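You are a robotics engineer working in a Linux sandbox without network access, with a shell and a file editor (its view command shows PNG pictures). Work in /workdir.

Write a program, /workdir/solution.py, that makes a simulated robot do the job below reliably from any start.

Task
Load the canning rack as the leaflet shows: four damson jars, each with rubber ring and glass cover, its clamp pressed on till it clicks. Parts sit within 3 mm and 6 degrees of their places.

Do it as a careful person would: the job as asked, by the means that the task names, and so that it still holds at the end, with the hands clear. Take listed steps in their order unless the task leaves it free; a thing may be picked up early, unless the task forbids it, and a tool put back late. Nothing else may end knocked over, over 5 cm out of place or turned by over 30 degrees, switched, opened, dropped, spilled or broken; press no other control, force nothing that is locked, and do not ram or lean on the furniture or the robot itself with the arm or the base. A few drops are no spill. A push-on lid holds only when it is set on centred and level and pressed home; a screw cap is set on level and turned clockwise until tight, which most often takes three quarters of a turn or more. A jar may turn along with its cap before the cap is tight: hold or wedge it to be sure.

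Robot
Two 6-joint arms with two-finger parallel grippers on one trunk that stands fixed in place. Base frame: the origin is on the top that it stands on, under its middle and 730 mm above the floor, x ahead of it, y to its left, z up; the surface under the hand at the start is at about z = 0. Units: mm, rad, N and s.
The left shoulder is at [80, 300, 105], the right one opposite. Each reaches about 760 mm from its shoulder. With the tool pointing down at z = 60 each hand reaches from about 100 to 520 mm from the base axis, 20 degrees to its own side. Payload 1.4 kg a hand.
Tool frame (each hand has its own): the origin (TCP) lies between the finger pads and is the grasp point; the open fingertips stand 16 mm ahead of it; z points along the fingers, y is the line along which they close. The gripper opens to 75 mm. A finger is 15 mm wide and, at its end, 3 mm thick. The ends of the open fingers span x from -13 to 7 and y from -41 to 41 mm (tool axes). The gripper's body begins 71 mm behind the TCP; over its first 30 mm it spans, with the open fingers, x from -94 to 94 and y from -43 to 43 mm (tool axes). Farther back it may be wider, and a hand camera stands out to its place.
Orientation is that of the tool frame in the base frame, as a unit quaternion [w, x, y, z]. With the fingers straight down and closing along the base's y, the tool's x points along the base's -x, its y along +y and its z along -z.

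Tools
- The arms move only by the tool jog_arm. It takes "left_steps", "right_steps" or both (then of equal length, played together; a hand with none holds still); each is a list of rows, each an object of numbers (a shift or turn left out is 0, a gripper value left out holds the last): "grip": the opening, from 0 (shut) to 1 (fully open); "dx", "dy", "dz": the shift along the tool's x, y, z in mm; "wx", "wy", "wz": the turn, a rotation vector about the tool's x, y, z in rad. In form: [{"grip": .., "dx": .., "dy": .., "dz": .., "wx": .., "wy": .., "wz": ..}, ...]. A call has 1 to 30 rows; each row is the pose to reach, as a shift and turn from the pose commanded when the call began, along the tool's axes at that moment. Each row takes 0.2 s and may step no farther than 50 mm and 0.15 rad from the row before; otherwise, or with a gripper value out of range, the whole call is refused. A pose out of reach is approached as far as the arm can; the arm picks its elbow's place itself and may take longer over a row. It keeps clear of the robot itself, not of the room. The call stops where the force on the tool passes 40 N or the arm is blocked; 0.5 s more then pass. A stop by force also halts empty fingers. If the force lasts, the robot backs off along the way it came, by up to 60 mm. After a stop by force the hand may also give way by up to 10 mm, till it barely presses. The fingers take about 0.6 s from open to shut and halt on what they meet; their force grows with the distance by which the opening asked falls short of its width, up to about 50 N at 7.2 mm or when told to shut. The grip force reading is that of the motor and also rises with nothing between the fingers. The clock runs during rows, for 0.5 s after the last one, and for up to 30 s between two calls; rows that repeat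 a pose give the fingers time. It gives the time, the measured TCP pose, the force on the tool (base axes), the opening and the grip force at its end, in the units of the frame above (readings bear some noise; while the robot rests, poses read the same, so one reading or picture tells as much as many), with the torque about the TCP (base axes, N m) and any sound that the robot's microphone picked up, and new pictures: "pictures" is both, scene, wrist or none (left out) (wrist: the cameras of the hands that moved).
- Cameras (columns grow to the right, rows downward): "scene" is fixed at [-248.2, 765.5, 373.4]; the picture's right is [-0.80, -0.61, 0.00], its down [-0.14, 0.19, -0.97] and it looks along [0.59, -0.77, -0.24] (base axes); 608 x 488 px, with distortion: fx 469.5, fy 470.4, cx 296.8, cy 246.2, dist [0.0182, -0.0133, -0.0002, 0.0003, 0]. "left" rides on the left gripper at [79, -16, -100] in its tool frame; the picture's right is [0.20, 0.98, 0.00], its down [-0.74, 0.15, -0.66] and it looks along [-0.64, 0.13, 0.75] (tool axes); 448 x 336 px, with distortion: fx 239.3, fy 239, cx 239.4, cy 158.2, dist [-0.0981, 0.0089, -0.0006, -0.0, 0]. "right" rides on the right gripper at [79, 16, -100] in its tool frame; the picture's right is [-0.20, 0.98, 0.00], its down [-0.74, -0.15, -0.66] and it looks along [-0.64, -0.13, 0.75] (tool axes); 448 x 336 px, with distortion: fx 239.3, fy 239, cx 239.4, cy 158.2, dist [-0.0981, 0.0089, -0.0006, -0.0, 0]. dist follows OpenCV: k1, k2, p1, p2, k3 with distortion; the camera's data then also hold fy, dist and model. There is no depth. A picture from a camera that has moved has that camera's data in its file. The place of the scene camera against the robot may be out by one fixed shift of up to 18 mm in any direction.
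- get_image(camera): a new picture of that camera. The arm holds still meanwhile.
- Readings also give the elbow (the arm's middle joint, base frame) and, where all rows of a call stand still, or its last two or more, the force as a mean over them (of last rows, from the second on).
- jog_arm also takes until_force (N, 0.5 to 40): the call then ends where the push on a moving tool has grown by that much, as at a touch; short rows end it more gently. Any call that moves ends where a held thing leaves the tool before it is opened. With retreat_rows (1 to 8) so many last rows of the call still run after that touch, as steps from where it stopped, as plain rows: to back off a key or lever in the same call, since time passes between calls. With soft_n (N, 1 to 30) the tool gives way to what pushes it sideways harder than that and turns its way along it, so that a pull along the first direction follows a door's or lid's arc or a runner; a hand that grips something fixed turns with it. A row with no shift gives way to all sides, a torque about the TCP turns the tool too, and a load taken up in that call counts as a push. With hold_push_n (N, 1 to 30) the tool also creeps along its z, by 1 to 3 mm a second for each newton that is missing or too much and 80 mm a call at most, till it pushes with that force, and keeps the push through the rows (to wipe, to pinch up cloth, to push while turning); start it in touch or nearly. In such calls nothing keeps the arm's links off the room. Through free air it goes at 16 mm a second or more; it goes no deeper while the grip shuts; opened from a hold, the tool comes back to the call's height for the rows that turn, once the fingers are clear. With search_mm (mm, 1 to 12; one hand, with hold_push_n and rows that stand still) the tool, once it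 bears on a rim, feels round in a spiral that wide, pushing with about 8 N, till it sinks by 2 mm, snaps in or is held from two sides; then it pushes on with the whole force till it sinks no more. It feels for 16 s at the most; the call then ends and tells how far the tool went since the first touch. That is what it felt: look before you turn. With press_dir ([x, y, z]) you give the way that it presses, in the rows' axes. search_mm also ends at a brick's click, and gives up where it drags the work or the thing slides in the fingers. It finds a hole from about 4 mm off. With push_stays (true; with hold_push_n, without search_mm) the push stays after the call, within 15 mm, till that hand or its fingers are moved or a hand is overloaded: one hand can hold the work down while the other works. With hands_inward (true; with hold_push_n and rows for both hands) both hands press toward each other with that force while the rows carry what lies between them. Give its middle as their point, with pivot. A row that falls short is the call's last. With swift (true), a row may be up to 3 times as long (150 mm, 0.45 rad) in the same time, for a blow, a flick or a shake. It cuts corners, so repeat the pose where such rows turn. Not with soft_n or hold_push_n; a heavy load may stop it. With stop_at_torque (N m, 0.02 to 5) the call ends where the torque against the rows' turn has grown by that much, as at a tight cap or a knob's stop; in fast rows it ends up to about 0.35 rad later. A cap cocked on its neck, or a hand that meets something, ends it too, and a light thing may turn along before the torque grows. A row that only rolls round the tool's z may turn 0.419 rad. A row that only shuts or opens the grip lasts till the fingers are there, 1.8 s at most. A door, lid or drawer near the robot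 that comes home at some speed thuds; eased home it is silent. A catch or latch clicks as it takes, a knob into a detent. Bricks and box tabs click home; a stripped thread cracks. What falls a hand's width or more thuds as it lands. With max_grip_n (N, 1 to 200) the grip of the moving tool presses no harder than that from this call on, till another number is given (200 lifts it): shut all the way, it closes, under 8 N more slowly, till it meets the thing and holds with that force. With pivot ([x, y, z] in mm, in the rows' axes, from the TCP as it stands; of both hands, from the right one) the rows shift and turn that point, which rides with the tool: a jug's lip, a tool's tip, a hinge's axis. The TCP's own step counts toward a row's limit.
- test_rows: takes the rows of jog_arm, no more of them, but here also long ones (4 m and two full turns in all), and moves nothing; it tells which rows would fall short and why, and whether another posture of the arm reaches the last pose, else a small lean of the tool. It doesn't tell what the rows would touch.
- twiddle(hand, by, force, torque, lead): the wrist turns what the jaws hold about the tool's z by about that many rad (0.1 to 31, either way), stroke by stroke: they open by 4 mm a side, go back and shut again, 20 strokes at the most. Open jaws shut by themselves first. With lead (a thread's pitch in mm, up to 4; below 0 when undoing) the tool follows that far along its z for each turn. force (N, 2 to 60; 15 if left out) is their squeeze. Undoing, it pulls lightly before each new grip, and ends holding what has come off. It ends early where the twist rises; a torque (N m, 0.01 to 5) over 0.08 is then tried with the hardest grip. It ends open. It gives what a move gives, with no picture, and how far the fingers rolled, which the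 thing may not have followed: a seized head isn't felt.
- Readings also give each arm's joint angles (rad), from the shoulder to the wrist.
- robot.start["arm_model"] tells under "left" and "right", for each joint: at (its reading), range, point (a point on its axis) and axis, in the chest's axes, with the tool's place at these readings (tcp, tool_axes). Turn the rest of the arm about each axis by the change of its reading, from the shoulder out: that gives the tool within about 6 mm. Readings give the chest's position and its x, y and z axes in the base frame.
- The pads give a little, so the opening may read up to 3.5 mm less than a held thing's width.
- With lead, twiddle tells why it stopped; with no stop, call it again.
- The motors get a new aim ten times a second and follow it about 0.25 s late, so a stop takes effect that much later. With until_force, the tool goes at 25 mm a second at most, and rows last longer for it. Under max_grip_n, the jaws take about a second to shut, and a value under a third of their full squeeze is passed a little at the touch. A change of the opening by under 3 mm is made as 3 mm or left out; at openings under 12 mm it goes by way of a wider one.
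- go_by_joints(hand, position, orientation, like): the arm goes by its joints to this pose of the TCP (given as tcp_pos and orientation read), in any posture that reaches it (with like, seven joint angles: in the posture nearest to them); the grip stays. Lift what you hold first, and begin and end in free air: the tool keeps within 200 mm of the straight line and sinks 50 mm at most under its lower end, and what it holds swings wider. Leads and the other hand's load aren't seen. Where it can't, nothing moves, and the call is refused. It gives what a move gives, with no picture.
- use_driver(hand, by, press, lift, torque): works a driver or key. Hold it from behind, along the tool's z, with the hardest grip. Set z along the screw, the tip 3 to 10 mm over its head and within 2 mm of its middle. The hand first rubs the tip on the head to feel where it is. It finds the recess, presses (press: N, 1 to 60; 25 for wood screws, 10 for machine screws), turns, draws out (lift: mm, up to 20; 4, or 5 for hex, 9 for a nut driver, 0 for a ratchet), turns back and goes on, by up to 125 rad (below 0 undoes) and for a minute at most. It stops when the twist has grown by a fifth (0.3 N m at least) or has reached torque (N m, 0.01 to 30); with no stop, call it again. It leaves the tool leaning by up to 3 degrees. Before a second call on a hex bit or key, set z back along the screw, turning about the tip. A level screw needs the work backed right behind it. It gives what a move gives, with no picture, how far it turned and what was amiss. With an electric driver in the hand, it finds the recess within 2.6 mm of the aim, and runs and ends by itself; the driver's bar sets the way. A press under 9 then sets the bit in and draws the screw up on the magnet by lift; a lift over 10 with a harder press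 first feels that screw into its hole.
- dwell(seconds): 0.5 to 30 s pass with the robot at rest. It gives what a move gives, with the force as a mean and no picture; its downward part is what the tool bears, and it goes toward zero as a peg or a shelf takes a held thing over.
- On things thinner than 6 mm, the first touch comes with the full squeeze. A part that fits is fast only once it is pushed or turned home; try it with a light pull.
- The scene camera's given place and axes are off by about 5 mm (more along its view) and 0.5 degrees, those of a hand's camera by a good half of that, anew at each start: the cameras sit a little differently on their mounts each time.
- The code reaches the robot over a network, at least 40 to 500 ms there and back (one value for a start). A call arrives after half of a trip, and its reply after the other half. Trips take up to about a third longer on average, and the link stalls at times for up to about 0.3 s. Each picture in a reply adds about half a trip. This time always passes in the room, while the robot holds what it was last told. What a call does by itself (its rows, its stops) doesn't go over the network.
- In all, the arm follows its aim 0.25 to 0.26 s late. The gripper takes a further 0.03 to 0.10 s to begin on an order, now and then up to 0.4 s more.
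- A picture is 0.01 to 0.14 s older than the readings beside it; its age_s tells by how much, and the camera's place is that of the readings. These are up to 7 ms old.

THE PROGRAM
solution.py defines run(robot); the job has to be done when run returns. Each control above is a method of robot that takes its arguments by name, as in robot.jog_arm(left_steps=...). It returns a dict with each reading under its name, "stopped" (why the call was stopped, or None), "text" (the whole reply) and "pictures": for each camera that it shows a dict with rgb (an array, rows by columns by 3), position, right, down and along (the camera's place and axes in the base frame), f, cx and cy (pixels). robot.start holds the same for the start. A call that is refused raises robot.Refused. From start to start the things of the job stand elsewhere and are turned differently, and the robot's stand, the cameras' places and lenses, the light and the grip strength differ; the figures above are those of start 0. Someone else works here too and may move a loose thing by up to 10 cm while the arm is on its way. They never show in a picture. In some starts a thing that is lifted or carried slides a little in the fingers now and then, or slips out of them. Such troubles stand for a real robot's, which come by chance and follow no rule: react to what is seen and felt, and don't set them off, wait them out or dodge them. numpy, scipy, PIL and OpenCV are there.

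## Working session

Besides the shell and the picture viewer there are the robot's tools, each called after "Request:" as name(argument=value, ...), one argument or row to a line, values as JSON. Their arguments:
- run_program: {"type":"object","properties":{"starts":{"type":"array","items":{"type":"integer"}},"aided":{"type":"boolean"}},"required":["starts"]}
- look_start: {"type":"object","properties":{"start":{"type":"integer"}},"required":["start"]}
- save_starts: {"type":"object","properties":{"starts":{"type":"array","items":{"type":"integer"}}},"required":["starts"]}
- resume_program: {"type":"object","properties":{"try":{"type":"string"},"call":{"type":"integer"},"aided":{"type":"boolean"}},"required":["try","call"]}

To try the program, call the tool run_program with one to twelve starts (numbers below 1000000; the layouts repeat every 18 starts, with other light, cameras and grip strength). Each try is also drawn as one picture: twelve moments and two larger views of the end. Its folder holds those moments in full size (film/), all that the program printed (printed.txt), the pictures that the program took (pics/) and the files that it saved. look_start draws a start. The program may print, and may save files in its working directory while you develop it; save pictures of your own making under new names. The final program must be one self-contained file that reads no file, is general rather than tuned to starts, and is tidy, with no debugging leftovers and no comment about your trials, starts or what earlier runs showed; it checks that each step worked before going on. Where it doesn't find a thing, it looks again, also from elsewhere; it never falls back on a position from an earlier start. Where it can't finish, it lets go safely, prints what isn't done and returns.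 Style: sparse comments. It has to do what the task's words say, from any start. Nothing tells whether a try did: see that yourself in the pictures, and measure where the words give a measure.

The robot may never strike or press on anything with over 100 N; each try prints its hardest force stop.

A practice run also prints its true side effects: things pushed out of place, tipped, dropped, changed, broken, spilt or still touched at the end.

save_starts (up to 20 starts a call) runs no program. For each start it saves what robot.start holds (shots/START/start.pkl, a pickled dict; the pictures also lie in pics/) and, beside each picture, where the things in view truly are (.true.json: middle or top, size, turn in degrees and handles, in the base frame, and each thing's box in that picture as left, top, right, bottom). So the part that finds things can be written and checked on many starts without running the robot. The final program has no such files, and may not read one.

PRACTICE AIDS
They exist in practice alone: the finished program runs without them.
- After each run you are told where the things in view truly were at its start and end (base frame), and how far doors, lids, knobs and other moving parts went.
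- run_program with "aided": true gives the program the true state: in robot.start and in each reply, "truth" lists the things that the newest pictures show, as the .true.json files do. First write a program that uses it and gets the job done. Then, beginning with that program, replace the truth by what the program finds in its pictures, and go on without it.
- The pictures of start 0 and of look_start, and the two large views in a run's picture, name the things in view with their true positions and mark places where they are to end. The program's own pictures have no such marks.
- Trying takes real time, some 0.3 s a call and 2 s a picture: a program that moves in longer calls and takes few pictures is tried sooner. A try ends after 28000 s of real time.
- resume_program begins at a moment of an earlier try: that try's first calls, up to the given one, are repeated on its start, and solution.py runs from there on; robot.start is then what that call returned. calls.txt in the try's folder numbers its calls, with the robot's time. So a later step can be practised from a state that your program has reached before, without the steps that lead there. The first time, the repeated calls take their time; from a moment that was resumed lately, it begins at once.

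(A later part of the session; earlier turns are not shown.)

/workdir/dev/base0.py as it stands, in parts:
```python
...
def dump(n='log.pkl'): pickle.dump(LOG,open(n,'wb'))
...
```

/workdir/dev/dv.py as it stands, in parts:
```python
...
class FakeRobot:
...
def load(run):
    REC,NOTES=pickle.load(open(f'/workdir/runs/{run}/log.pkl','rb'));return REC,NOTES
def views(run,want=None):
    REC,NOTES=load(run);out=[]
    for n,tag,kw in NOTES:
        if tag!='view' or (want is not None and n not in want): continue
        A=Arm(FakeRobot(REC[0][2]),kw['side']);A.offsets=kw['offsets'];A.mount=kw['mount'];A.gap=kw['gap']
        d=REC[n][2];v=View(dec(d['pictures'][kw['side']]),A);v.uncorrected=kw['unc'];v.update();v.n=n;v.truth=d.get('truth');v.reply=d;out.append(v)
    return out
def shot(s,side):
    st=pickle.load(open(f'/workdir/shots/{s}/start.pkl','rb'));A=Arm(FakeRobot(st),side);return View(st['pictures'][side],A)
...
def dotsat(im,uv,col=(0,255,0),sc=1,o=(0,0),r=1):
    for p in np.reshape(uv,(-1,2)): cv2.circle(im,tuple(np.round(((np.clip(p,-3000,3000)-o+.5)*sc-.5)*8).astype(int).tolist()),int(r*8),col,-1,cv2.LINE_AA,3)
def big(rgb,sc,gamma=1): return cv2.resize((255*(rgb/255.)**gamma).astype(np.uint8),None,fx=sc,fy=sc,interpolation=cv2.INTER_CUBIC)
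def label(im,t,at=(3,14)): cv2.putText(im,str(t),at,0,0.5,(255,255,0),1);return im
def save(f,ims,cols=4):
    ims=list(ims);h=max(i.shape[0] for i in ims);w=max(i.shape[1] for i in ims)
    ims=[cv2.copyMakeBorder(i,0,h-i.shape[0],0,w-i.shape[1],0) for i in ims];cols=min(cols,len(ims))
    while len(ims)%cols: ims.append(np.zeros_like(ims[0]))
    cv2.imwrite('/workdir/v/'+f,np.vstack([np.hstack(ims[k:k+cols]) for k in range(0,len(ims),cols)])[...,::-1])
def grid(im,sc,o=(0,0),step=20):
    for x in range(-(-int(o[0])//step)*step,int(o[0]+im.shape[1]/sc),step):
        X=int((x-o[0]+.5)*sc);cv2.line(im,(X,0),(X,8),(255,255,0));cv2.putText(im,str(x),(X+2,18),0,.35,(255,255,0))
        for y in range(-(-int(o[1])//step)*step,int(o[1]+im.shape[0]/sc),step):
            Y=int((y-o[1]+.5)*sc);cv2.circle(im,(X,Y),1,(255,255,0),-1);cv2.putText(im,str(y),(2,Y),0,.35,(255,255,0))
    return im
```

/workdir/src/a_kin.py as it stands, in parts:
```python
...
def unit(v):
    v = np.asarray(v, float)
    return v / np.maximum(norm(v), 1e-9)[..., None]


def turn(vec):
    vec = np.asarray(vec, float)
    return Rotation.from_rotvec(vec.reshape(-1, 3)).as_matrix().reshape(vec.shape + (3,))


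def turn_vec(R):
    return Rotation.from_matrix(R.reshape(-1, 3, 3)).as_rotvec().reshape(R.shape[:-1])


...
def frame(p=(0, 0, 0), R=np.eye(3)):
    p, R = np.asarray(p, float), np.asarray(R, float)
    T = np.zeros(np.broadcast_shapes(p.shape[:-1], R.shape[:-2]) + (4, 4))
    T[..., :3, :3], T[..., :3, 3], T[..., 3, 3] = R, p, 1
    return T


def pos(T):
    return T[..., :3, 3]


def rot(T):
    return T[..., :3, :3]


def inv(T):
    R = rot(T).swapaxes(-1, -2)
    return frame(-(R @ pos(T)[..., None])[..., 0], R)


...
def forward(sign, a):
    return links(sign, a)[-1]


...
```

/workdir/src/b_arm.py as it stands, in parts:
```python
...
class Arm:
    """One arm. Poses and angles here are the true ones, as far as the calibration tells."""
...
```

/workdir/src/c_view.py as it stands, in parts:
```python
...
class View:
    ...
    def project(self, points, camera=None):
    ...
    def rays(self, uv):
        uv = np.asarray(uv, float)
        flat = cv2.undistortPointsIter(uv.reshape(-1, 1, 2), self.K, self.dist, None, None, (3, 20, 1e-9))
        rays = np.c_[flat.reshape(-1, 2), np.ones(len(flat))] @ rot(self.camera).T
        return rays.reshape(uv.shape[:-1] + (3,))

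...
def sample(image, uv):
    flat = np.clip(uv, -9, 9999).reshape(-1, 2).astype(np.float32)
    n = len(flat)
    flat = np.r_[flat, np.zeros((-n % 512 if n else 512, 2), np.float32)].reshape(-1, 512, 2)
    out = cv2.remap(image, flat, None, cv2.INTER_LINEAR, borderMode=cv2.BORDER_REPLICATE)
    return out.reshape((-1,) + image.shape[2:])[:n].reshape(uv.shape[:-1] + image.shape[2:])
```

View /workdir/v/a.png

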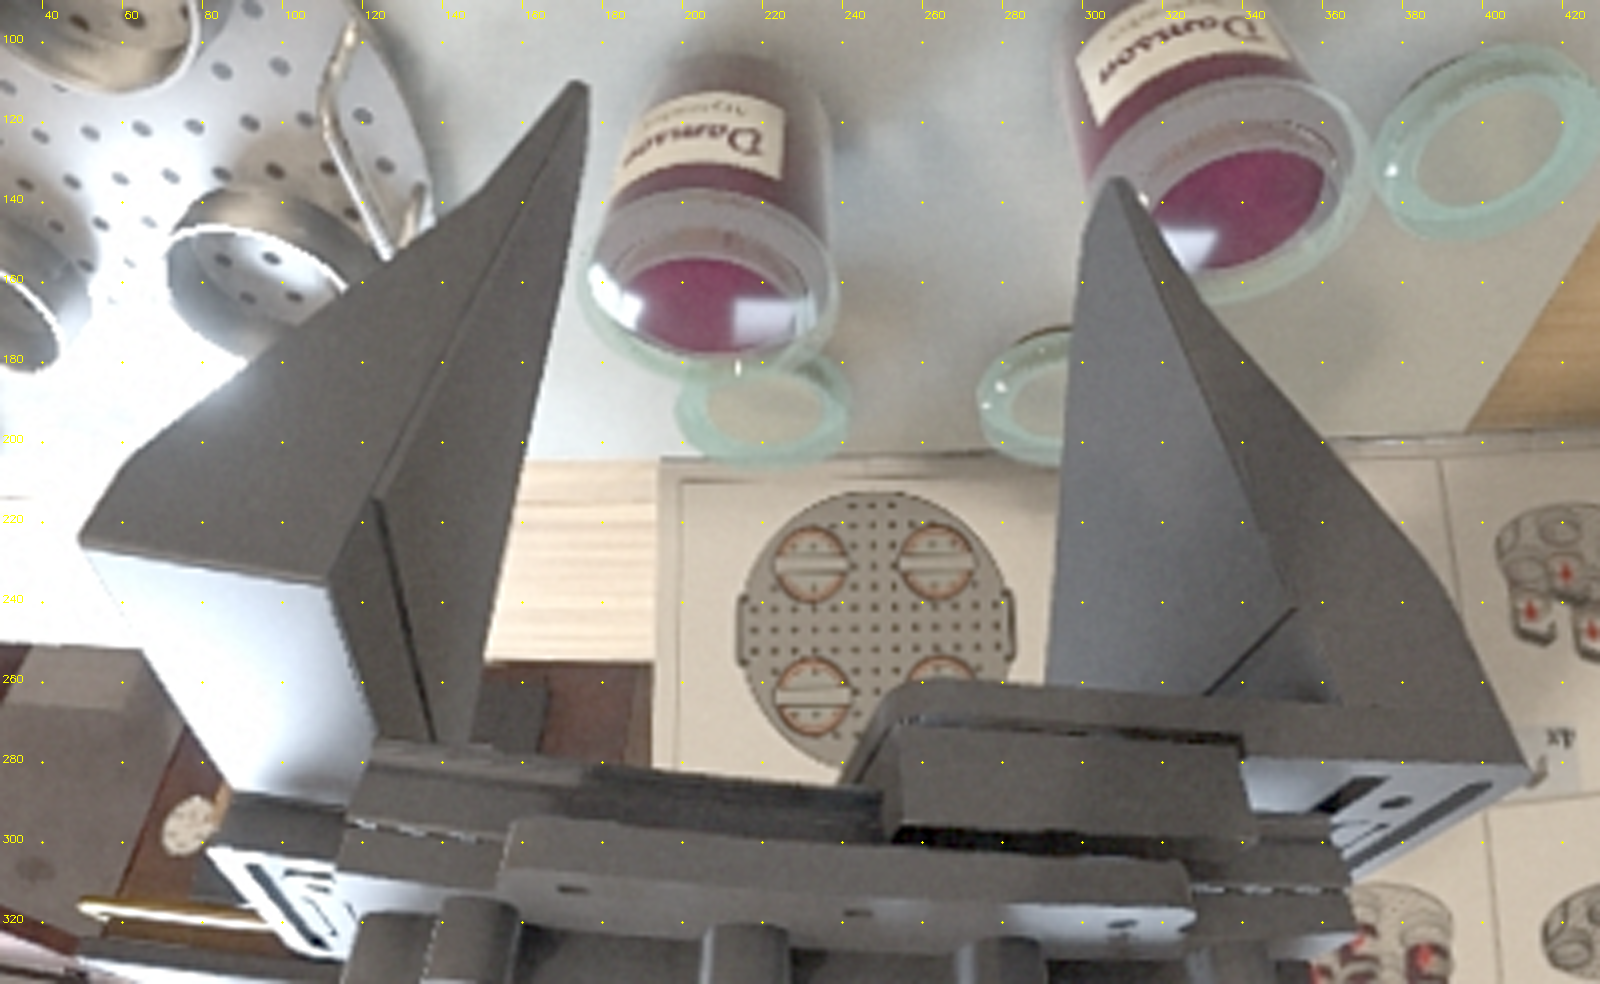

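View /workdir/v/b.png

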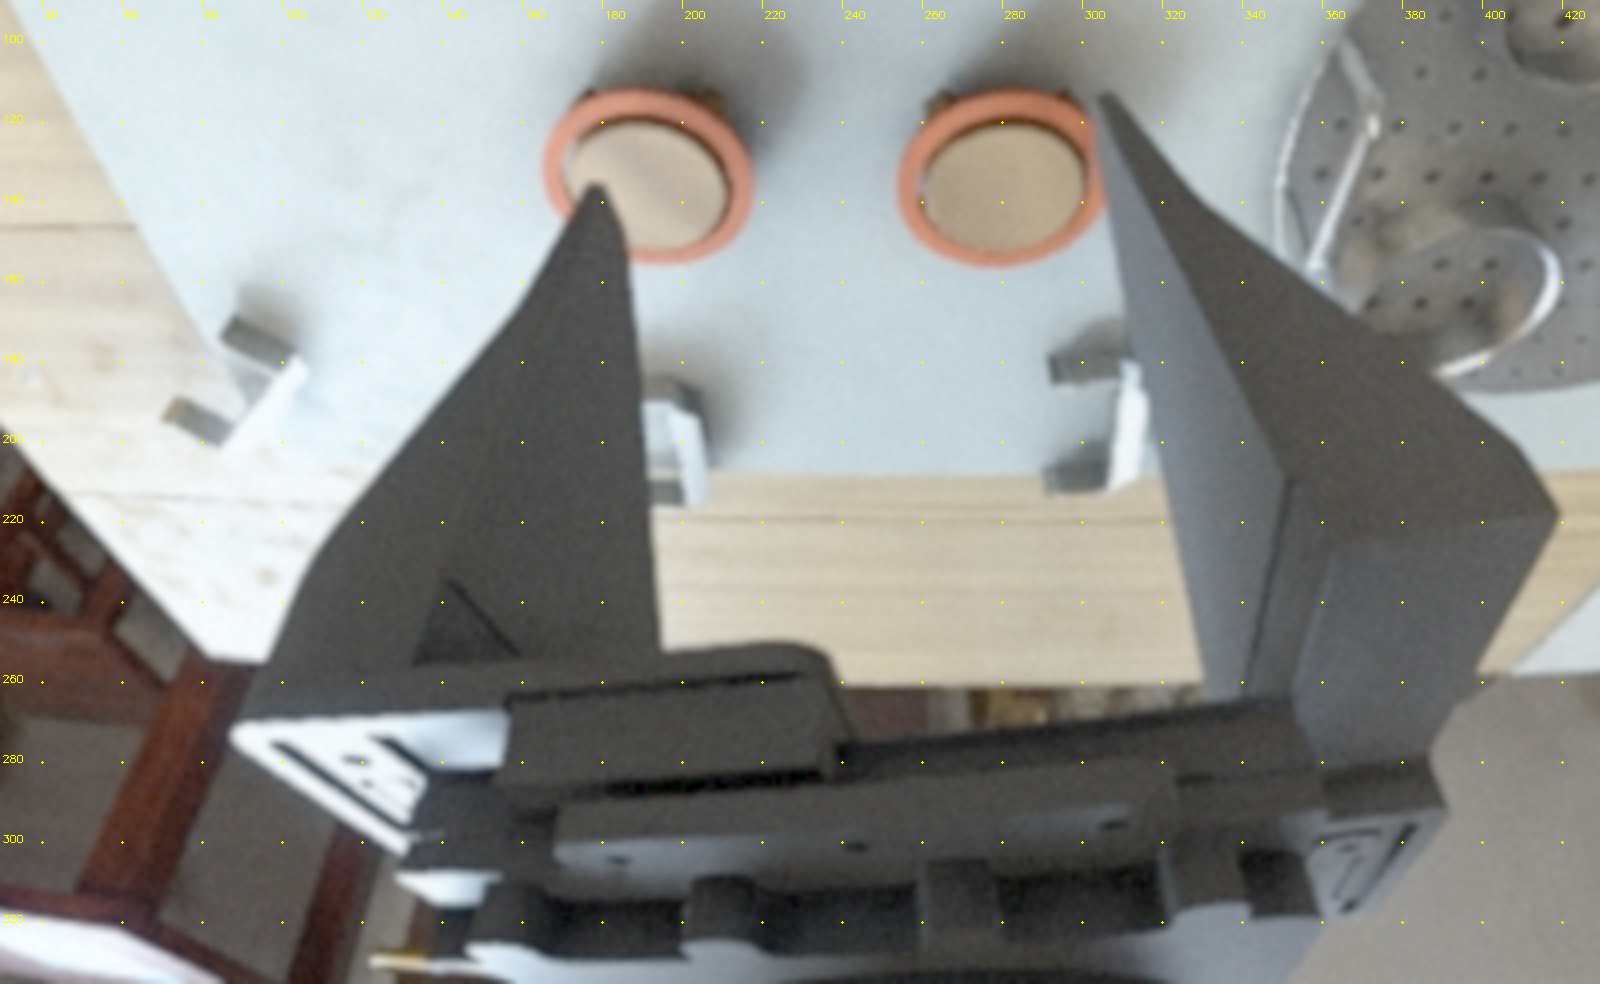

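```bash
cd /workdir && cat > dev/t.py <<'E'
from dv import *
V=views('009_start2')
def tri(v,a,b):
    m=v.arm.nominal_mount
    def f(p):
        s=v.arm.sign
        return np.r_[v.project([p[0],-s*(p[1]+37.5),p[2]],m)-a,v.project([p[0],s*(p[1]+37.5),p[2]],m)-b]
    r=least_squares(f,[0,0,0.]);return r.x,r.fun
def onp(v,uv,y):
    v.camera=v.arm.nominal_mount;d=v.rays(np.array(uv,float));p=pos(v.camera);return p+d*(y-p[1])/d[1]
L,R=V[0],V[7]
for n,a,b in (('pad',(123,214),(353.5,241.5)),('tip',(173.5,110),(308,134)),('kink',(150,137),(327,166)),('o2',(61,205),(384,228))): print('L',n,*tri(L,a,b))
for n,a,b in (('pad',(352.5,209),(141,234)),('tip',(306,112),(179,135)),('kink',(330,141),(161,166)),('o2',(409,200),(108,229))): print('R',n,*tri(R,a,b))
for uv in ((176.5,112),(176.5,120),(147,275),(111.5,235.5),(123,214)): print(uv,onp(L,uv,-37.5))
for uv in ((305.5,134.5),(300,150),(291,261),(353.5,241.5)): print(uv,onp(L,uv,37.5))
for uv in ((305.5,134.5),(300,150),(291,261),(353.5,241.5)): print(uv,onp(L,uv,37.5))
ims=[]
for s in range(12):
    v=shot(s,'left');ims.append(label(grid(big(v.rgb[90:,30:430],1.1,.6),1.1,(30,90),40),s,(200,40)))
save('a.png',ims,4)
E
cd dev && python3 t.py
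```

```text
L pad [ 11.92   1.98 -57.18] [-0.08  0.55  0.05 -0.64]
L tip [10.64 -0.01 10.06] [-0.01  0.07  0.01 -0.07]
L kink [  8.71   5.75 -13.14] [-0.04  0.25  0.05 -0.28]
L o2 [ -4.46  33.32 -43.2 ] [ 1.21 -7.4  -0.73  8.94]
R pad [ -1.26   6.17 -46.01] [-0.02 -0.11  0.01  0.12]
R tip [-2.62  3.99 28.76] [ 0.05  0.33 -0.06 -0.35]
R kink [-5.81 11.16  2.31] [-0.14 -0.88  0.15  0.96]
R o2 [-16.08  37.84 -33.77] [-0.62 -3.82  0.4   4.54]
(176.5, 112) [  4.03 -37.5   19.23]
(176.5, 120) [ -2.22 -37.5   20.47]
(147, 275) [-49.37 -37.5  -51.32]
(111.5, 235.5) [ 19.6  -37.5  -68.82]
(123, 214) [ 17.74 -37.5  -60.74]
(305.5, 134.5) [ 8.3  37.5  12.72]
(300, 150) [-1.73 37.5  10.52]
(291, 261) [-40.16  37.5  -40.25]
(353.5, 241.5) [ 14.15  37.5  -58.88]
(305.5, 134.5) [ 8.3  37.5  12.72]
(300, 150) [-1.73 37.5  10.52]
(291, 261) [-40.16  37.5  -40.25]
(353.5, 241.5) [ 14.15  37.5  -58.88]
```

View /workdir/v/a.png

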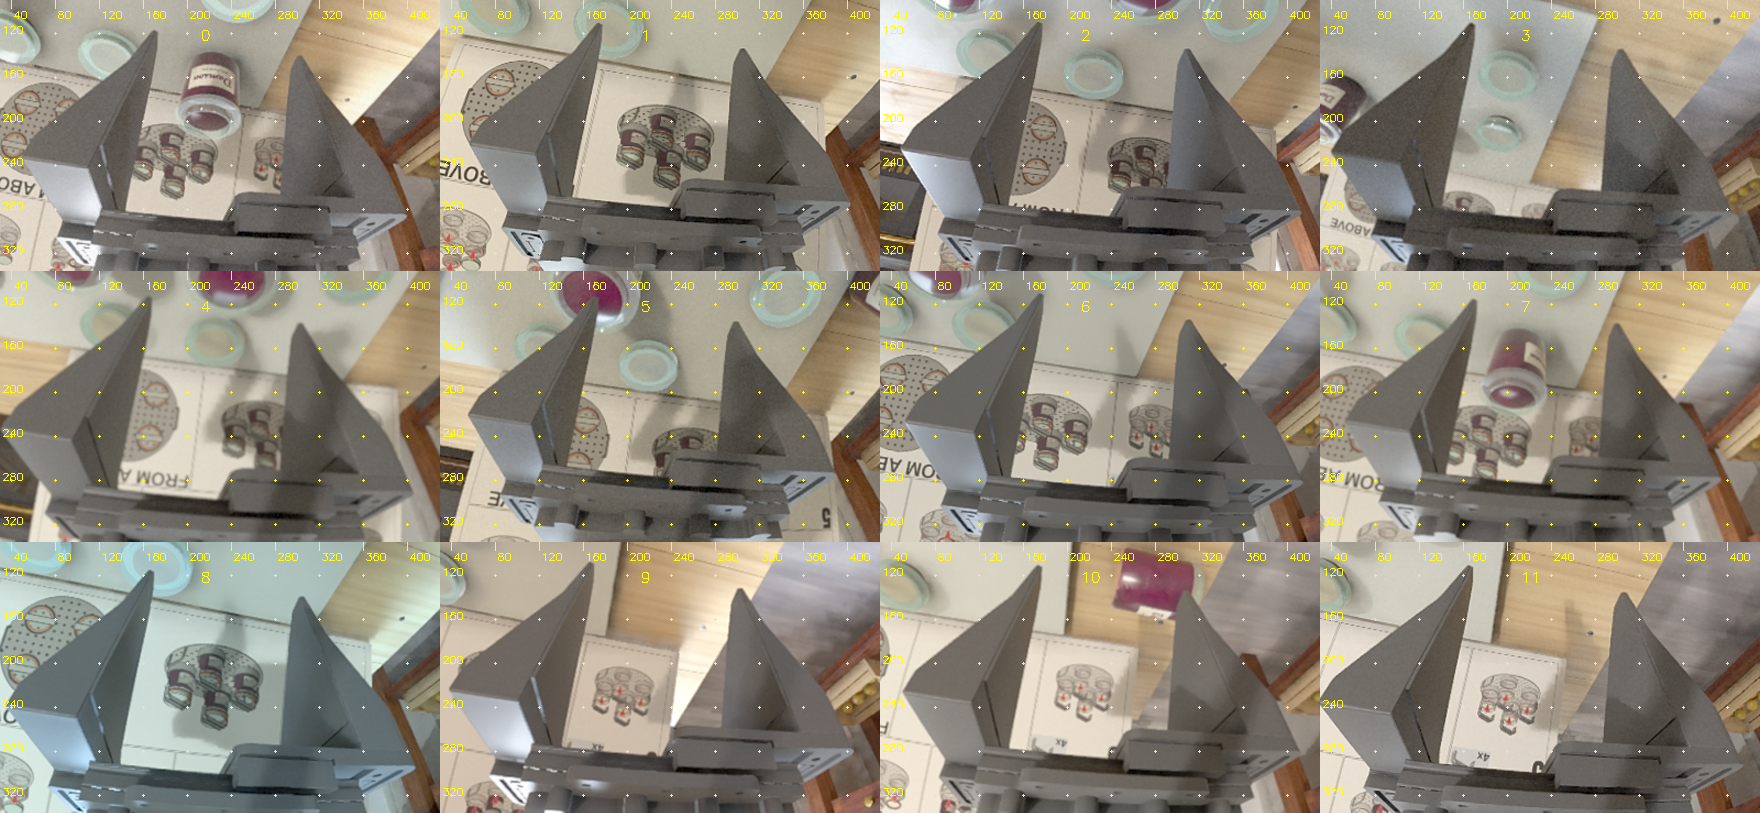

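```bash
cd /workdir && cat > dev/t.py <<'E'
from dv import *
for s in range(0,18,3):
    st=pickle.load(open(f'/workdir/shots/{s}/start.pkl','rb'))
    for side in('left','right'):
        p=st['pictures'][side];q=st[side+'_orientation'];T=frame(st[side+'_tcp_pos'],Rotation.from_quat(np.roll(q,-1)).as_matrix())
        C=frame(p['position'],Rotation.from_matrix(np.c_[p['right'],p['down'],p['along']]).as_matrix());M=inv(T)@C;A=Arm(FakeRobot(st),side)
        print(s,side,pos(M),np.degrees(turn_vec(rot(M)@rot(A.nominal_mount).T)),p['f'],p['fy'],p['cx'],p['cy'],p['dist'],p.keys() if s==0 else '')
V=views('009_start2')
save('a.png',[grid(big(V[k].rgb[90:,30:430],2.2,.6),2.2,(30,90)) for k in (2,3,4,6)],2)
E
cd dev && python3 t.py
```

```text
0 left [  78.79  -14.94 -100.35] [0.   0.05 0.07] 239.3 239.0 239.4 158.2 [-0.1   0.01 -0.   -0.    0.  ] dict_keys(['position', 'right', 'down', 'along', 'f', 'cx', 'cy', 'fy', 'dist', 'model', 'age_s', 'rgb'])
0 right [  78.54   16.65 -100.13] [-0.03  0.01 -0.06] 239.3 239.0 239.4 158.2 [-0.1   0.01 -0.   -0.    0.  ] dict_keys(['position', 'right', 'down', 'along', 'f', 'cx', 'cy', 'fy', 'dist', 'model', 'age_s', 'rgb'])
3 left [  79.35  -16.98 -100.33] [0.04 0.07 0.  ] 239.3 239.0 239.4 158.2 [-0.1   0.01 -0.   -0.    0.  ] 
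3 right [ 79.56  16.28 -99.75] [ 0.07 -0.02 -0.05] 239.3 239.0 239.4 158.2 [-0.1   0.01 -0.   -0.    0.  ] 
6 left [  78.67  -17.19 -100.26] [-0.05 -0.07  0.1 ] 239.3 239.0 239.4 158.2 [-0.1   0.01 -0.   -0.    0.  ] 
6 right [  79.34   15.85 -100.36] [-0.06  0.03 -0.02] 239.3 239.0 239.4 158.2 [-0.1   0.01 -0.   -0.    0.  ] 
9 left [  79.44  -16.75 -100.43] [-0.11 -0.05  0.01] 239.3 239.0 239.4 158.2 [-0.1   0.01 -0.   -0.    0.  ] 
9 right [ 79.56  16.48 -99.64] [-0.01 -0.07 -0.08] 239.3 239.0 239.4 158.2 [-0.1   0.01 -0.   -0.    0.  ] 
12 left [  78.9   -16.83 -100.29] [ 0.04 -0.07  0.06] 239.3 239.0 239.4 158.2 [-0.1   0.01 -0.   -0.    0.  ] 
12 right [  78.96   15.59 -100.09] [ 0.05  0.07 -0.03] 239.3 239.0 239.4 158.2 [-0.1   0.01 -0.   -0.    0.  ] 
15 left [  78.53  -14.85 -100.59] [-0.02 -0.08  0.02] 239.3 239.0 239.4 158.2 [-0.1   0.01 -0.   -0.    0.  ] 
15 right [  77.87   16.7  -100.09] [ 0.    0.01 -0.08] 239.3 239.0 239.4 158.2 [-0.1   0.01 -0.   -0.    0.  ] 
```

View /workdir/v/a.png

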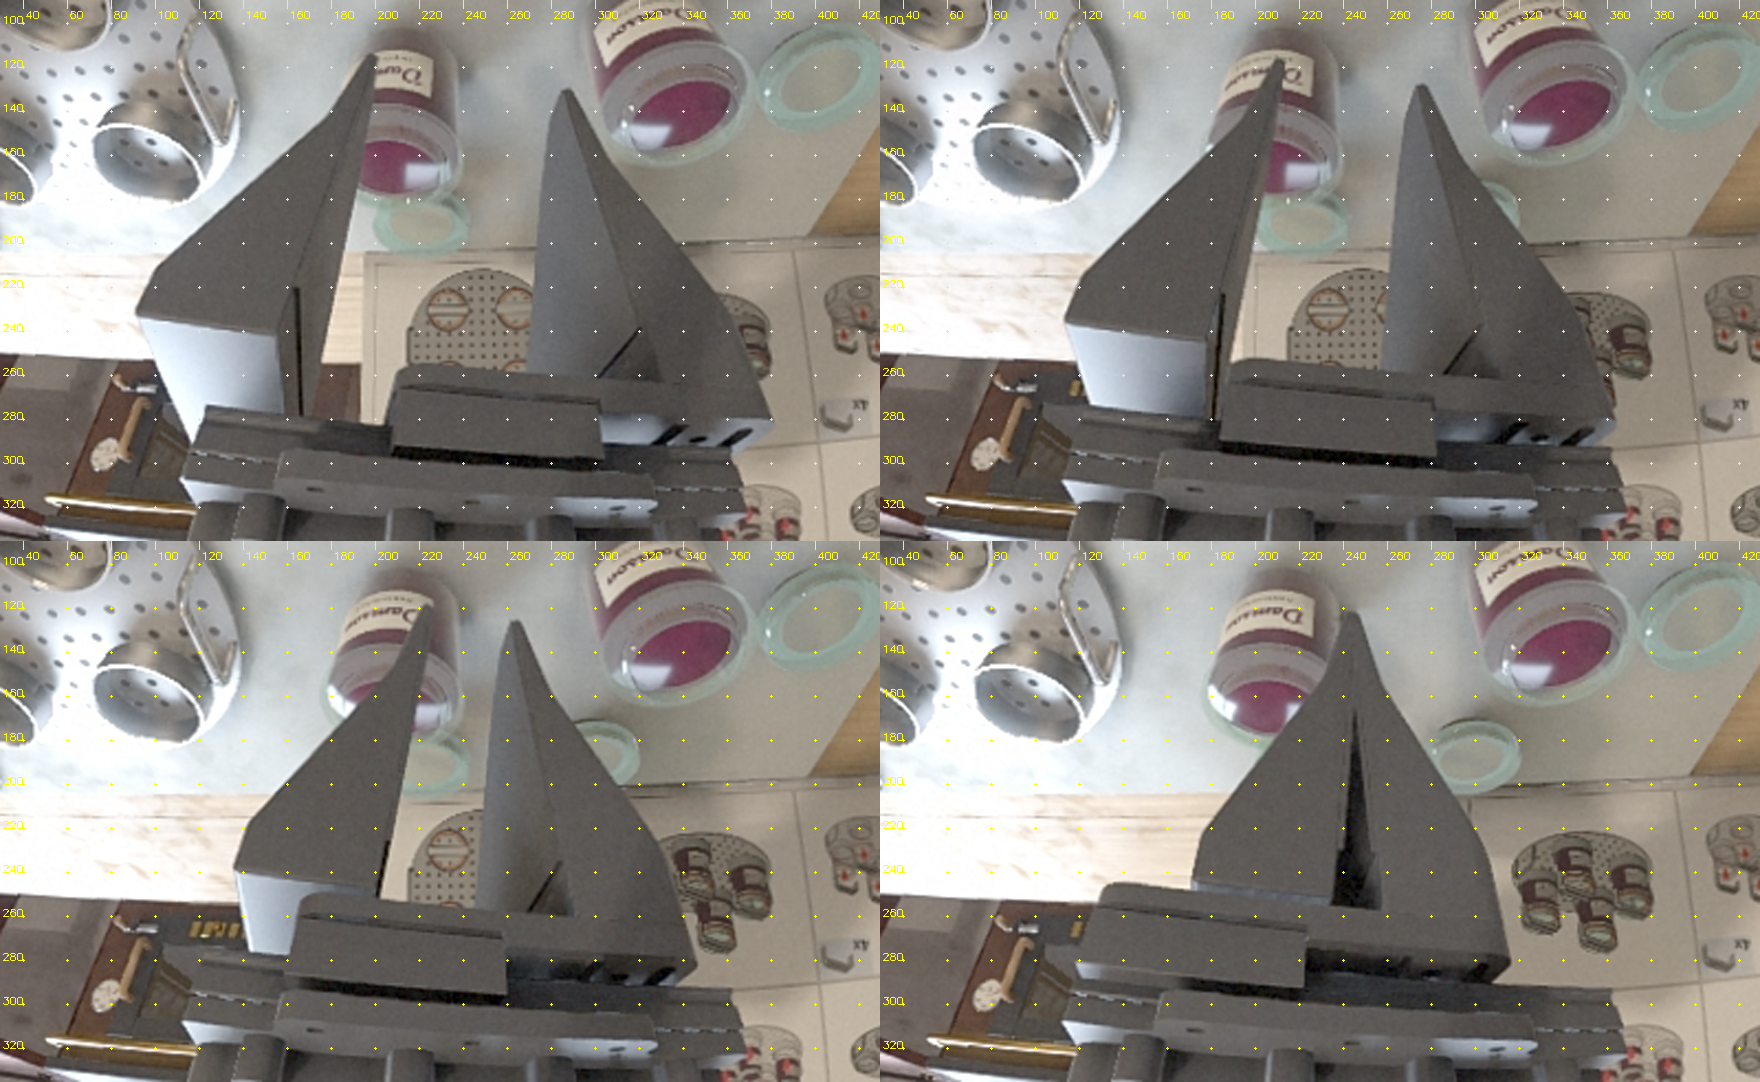

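```bash
cd /workdir && cat > dev/t.py <<'E'
from dv import *
L=[e for e in pickle.load(open('/workdir/runs/005_start2/log.pkl','rb')) if e['d']['pictures']]
for e in L[:10]+L[16:22]:
    side=e['h'];st=e['d']
    p=st['pictures'][side];q=st[side+'_orientation'];T=frame(st[side+'_tcp_pos'],Rotation.from_quat(np.roll(q,-1)).as_matrix())
    C=frame(p['position'],Rotation.from_matrix(np.c_[p['right'],p['down'],p['along']]).as_matrix());M=inv(T)@C;A=Arm(FakeRobot(st),side)
    qq,s=st[side+'_joint angles'],A.sign;a=np.array([-s*qq[0],qq[1],qq[3]-np.pi/2,qq[4]-np.pi/2,s*(qq[5]-np.pi/2),s*qq[6]])
    print(side,pos(M),pos(inv(forward(s,a))@C),pos(forward(s,a))-pos(T),p['age_s'],p['position'],qq[0])
E
cd dev && python3 t.py
```

```text
left [  78.7   -17.52 -100.85] [  78.64  -17.45 -100.62] [-0.16 -0.08  0.34] 0.054 [190.  105.9 178.2] 0.89
left [  78.38  -17.48 -100.92] [  78.37  -16.95 -100.74] [-0.43  0.09 -0.01] 0.041 [275.2 105.8 233.2] 0.955
left [  78.9   -17.13 -101.  ] [  78.73  -17.24 -100.65] [-0.04 -0.02  0.52] 0.028 [253.1  56.1 205.1] 0.867
left [  77.73  -16.85 -100.34] [  77.63  -16.84 -100.59] [-0.1   0.02 -0.19] 0.047 [428.3 135.  230.5] 0.682
left [  78.83  -17.42 -100.75] [  78.62  -17.71 -100.91] [ 0.21  0.41 -0.39] 0.041 [229.4 161.7 200. ] 0.67
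left [  79.83  -16.97 -100.9 ] [  79.52  -16.73 -100.79] [-0.35 -0.32  0.06] 0.027 [224.    2.7 256.7] 0.712
left [  79.26  -17.71 -100.26] [  79.03  -17.19 -100.62] [-0.28 -0.3  -0.24] 0.047 [218.7 116.6 182.2] 0.709
left [  79.73  -16.58 -100.93] [  79.69  -16.5  -100.77] [-0.08  0.    0.17] 0.044 [205.  27. 218.] 0.747
left [  79.07  -17.42 -100.54] [  79.02  -17.4  -100.44] [ 0.03 -0.19  0.35] 0.053 [278.8 117.5 235.6] 0.674
left [  78.35  -17.41 -100.74] [  78.06  -17.21 -100.78] [-0.25  0.21 -0.22] 0.032 [287.  121.9 176.1] 0.724
right [  78.88   16.78 -100.29] [  79.05   17.07 -100.13] [ 0.34 -0.09  0.24] 0.029 [285.3 -91.4 236.2] 0.651
right [  79.19   16.49 -100.18] [  79.38   16.33 -100.33] [-0.26 -0.3  -0.31] 0.038 [290.7  24.3 243.5] 0.623
right [  79.14   16.76 -100.12] [  79.18   16.57 -100.17] [-0.06  0.21  0.02] 0.023 [ 274.1 -100.9  194.2] 0.649
right [  78.91   17.22 -100.09] [  78.7    17.05 -100.17] [-0.18 -0.17 -0.21] 0.021 [247.9 -61.9 210.6] 0.853
right [  79.09   16.88 -100.12] [  79.     16.91 -100.26] [ 0.02  0.1  -0.03] 0.043 [ 151.5 -105.7  209.4] 0.972
right [ 78.79  16.84 -99.8 ] [  78.58   17.23 -100.12] [ 0.36 -0.15 -0.36] 0.031 [ 237.8 -210.2  233.1] 0.665
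```

```bash
cd /workdir && cat > dev/fing.py <<'E'
from dv import *
from scipy.sparse import lil_matrix
V=views('009_start2')
# side (-1 = camera side finger), pixel, guess of h
PT={'a0':(-1,(176.5,112),0),'a1':(-1,(171.5,110),2.5),'a2':(-1,(150,137),8),'a3':(-1,(61,205),30),'a4':(-1,(49.5,224.5),30),'a5':(-1,(176.5,120),0),'a6':(-1,(148,270),4),'a7':(-1,(87,287),30),
    'b0':(1,(305.5,134.5),0),'b1':(1,(311.5,135),2.5),'b2':(1,(327,166),8),'b3':(1,(384,228),28),'b4':(1,(394,243),30),'b5':(1,(411,281),30),'b6':(1,(300,150),0),'b7':(1,(291.5,256),4),'b8':(1,(256,260),-25),'b9':(1,(287,261),-14)}
ED=[('a0','a1',3),('a1','a2',10),('a2','a3',16),('a3','a4',6),('a6','a5',20),('a5','a0',2),('b1','b0',3),('b2','b1',10),('b3','b2',14),('b4','b3',4),('b5','b4',6),('b0','b6',5),('b6','b7',18),('b9','b8',6)]
N=list(PT)
def mount(arm,x): return frame(pos(arm.nominal_mount)+x[:3],turn(np.radians(x[3:]))@rot(arm.nominal_mount))
L=V[0];L.camera=mount(L.arm,np.array([-4,0,3,0,0,0.]))
P0=[]
for n in N:
    s,uv,h=PT[n];d=L.rays(np.array(uv,float));p=pos(L.camera);q=p+d*(s*(37.5+h)-p[1])/d[1];P0.append([q[0],h,q[2]])
P0=np.array(P0);S=np.array([PT[n][0] for n in N])
IA=np.concatenate([[N.index(a)]*n for a,b,n in ED]);IB=np.concatenate([[N.index(b)]*n for a,b,n in ED]);U=np.concatenate([(np.arange(n)+.8)/(n+.6) for a,b,n in ED])[:,None]
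def pts(P,v):
    Q=P.copy();Q[:,1]=v.arm.sign*S*(v.gap/2+P[:,1]);return Q[IA]+(Q[IB]-Q[IA])*U,Q[IB]-Q[IA]
def proj(P,v,x):
    p,t=pts(P,v);m=mount(v.arm,x);uv=v.project(p,m);t=unit(v.project(p+t*.01,m)-uv);return uv,np.c_[-t[:,1],t[:,0]]*v.arm.sign
obs=[(v,0 if v.arm.side=='left' else 1) for v in V if v.gap>40]
k=2
for s in range(18):
    for side in('left','right'):
        if s==2: obs.append((shot(s,side),int(side=='right')));continue
        obs.append((shot(s,side),k));k+=1
X=np.zeros((k,6));P=P0.copy()
def prof(v,uv,n,reach):
    t=np.arange(-reach-1,reach+1.01,.5);g=sample(v.lin,uv[:,None]+n[:,None]*t[:,None]);return t[2:-2],(g[:,3:-1]-g[:,1:-3])/(g[:,4:]+g[:,:-4]+20)*2
for v,j in obs:
    v.lin=cv2.GaussianBlur(v.rgb.astype(np.float32).mean(2),(0,0),.7)
    gy,gx=np.gradient(np.log(cv2.GaussianBlur(v.lin,(0,0),1.5)+10));G=np.dstack([gx,gy])
    if v.gap>70:
        best=-1e9
        for d in product(np.arange(-7,7.1,1),np.arange(-7,7.1,1),np.arange(-8,8.1,2)):
            x=np.r_[rot(v.arm.nominal_mount)@d,0,0,0];uv,n=proj(P,v,x);sc=np.clip((sample(G,uv)*n).sum(1),0,.1).sum()
            if sc>best: best=sc;X[j]=x
for it,reach in enumerate((4,3,3,2,2,2)):
    M=[]
    for v,j in obs:
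        uv,n=proj(P,v,X[j]);t,g=prof(v,uv,n,reach);i=np.clip(g.argmax(1),1,len(t)-2);r=np.arange(len(i));a,b,c=g[r,i-1],g[r,i],g[r,i+1]
        off=t[i]+.5*np.clip((a-c)/(2*(a-2*b+c)-1e-9),-1,1);M.append((uv+n*off[:,None],n,np.clip(b/.15,0,1)*(b>=a)*(b>=c)))
    def res(z):
        P=z[:P0.size].reshape(-1,3);X=z[P0.size:].reshape(-1,6);o=[]
        for (v,j),(q,n,w) in zip(obs,M):
            e=((v.project(pts(P,v)[0],mount(v.arm,X[j]))-q)*n).sum(1)*w/.3;o.append(e/(1+(e/2)**2)**.25)
        i=N.index
        return np.r_[np.concatenate(o),(X/[2.5,2.5,2.5,.3,.3,.3]).ravel(),(P-P0).ravel()/5,P[[i('a0'),i('b0')],1]/.2,(P[i('a1')]-P[i('b1')])/.3,(P[i('a0')]-P[i('b0')])/1,(P[i('a6'),1]-P[i('b7'),1])/.7]
    z=np.r_[P.ravel(),X.ravel()]
    for _ in range(2):
        r0=res(z);J=np.zeros((len(r0),len(z)))
        for c in range(P0.size): d=np.zeros(len(z));d[c]=1e-3;J[:,c]=(res(z+d)-r0)/1e-3
        own=np.r_[np.concatenate([[j]*len(U) for v,j in obs]),np.repeat(np.arange(k),6)]
        for c in range(6):
            d=np.zeros(len(z));d[P0.size+c::6]=1e-3;dr=(res(z+d)-r0)/1e-3;J[np.arange(len(own)),P0.size+own*6+c]=dr[:len(own)]
        z=z-np.linalg.lstsq(J,r0,rcond=None)[0]
    P=z[:P0.size].reshape(-1,3);X=z[P0.size:].reshape(-1,6);print(it,np.sqrt(np.mean(res(z)**2)),X.mean(0),X.std(0))
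for n,p,p0 in zip(N,P,P0): print(n,p,p0)
print(X[[0,1,2,3,4,5]])
ims=[]
for v,j in obs[:3]+obs[6:9]:
    im=big(v.rgb[90:,30:430],2.2,.6);uv,n=proj(P,v,X[j]);dotsat(im,uv,sc=2.2,o=(30,90));dotsat(im,uv+n*3,(255,0,0),sc=2.2,o=(30,90),r=.6);ims.append(im)
save('a.png',ims,2);pickle.dump((N,P,X),open('../v/fing.pkl','wb'))
E
cd dev && time python3 fing.py
```

```text
0 1.2629325486090903 [-0.18 -0.08  0.7  -0.15  0.02 -0.1 ] [2.41 1.49 2.95 0.16 0.24 0.17]
1 0.8217373879885848 [ 0.18 -0.24  0.45 -0.19  0.02 -0.14] [2.42 1.36 2.94 0.18 0.18 0.17]
2 0.844251789997857 [ 0.12 -0.22  0.53 -0.19  0.03 -0.13] [2.43 1.45 2.94 0.2  0.18 0.18]
3 0.7578892897206881 [-0.05 -0.2   0.48 -0.19  0.02 -0.12] [2.43 1.44 2.96 0.18 0.17 0.16]
4 0.8442630602505684 [-0.22 -0.13  0.44 -0.17  0.02 -0.1 ] [2.41 1.38 2.98 0.18 0.17 0.15]
5 0.8605296237677412 [-0.19 -0.11  0.36 -0.17  0.01 -0.09] [2.4  1.33 2.94 0.18 0.17 0.15]
a0 [ 5.13  0.25 15.65] [ 0.03  0.   22.23]
a1 [ 5.9   2.52 15.55] [ 1.96  2.5  20.35]
a2 [  5.93   7.37 -11.82] [-1.04  8.   -2.8 ]
a3 [  6.11  25.22 -54.94] [ -5.33  30.   -45.68]
a4 [ -7.82  30.2  -51.62] [ -5.76  30.   -54.04]
a5 [-4.94 -0.19 13.19] [-6.22  0.   23.47]
a6 [-27.7    0.62  -4.73] [-76.47   4.   -36.42]
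a7 [-63.05  30.   -54.97] [-63.05  30.   -54.97]
b0 [ 5.29  0.1  15.39] [ 4.3   0.   15.72]
b1 [ 6.09  2.46 15.47] [ 6.05  2.5  13.56]
b2 [  6.22   7.16 -11.77] [ 1.95  8.   -6.95]
b3 [  6.17  21.91 -46.43] [ -0.75  28.   -40.71]
b4 [  6.06  22.96 -50.58] [ -1.14  30.   -47.88]
b5 [  5.    24.06 -65.66] [ -1.49  30.   -64.39]
b6 [-5.9   0.23 15.34] [-5.73  0.   13.52]
b7 [-33.25   1.98 -11.48] [-51.2   4.  -30.5]
b8 [-25.38 -31.55 -49.35] [-26.62 -25.   -47.04]
b9 [-13.4  -35.9  -55.79] [-17.26 -14.   -50.95]
[[-2.14 -0.51  0.66  0.24  0.    0.12]
 [ 4.22 -1.78 -4.75 -0.46 -0.12 -0.18]
 [ 2.79  0.85  0.26 -0.05  0.19  0.03]
 [-0.02 -1.    2.87 -0.13  0.29  0.17]
 [ 0.46 -0.47 -2.74 -0.05 -0.03  0.08]
 [ 1.41 -1.57  2.59 -0.25  0.07 -0.24]]
real	0m12.899s
user	0m14.461s
sys	0m0.355s
```

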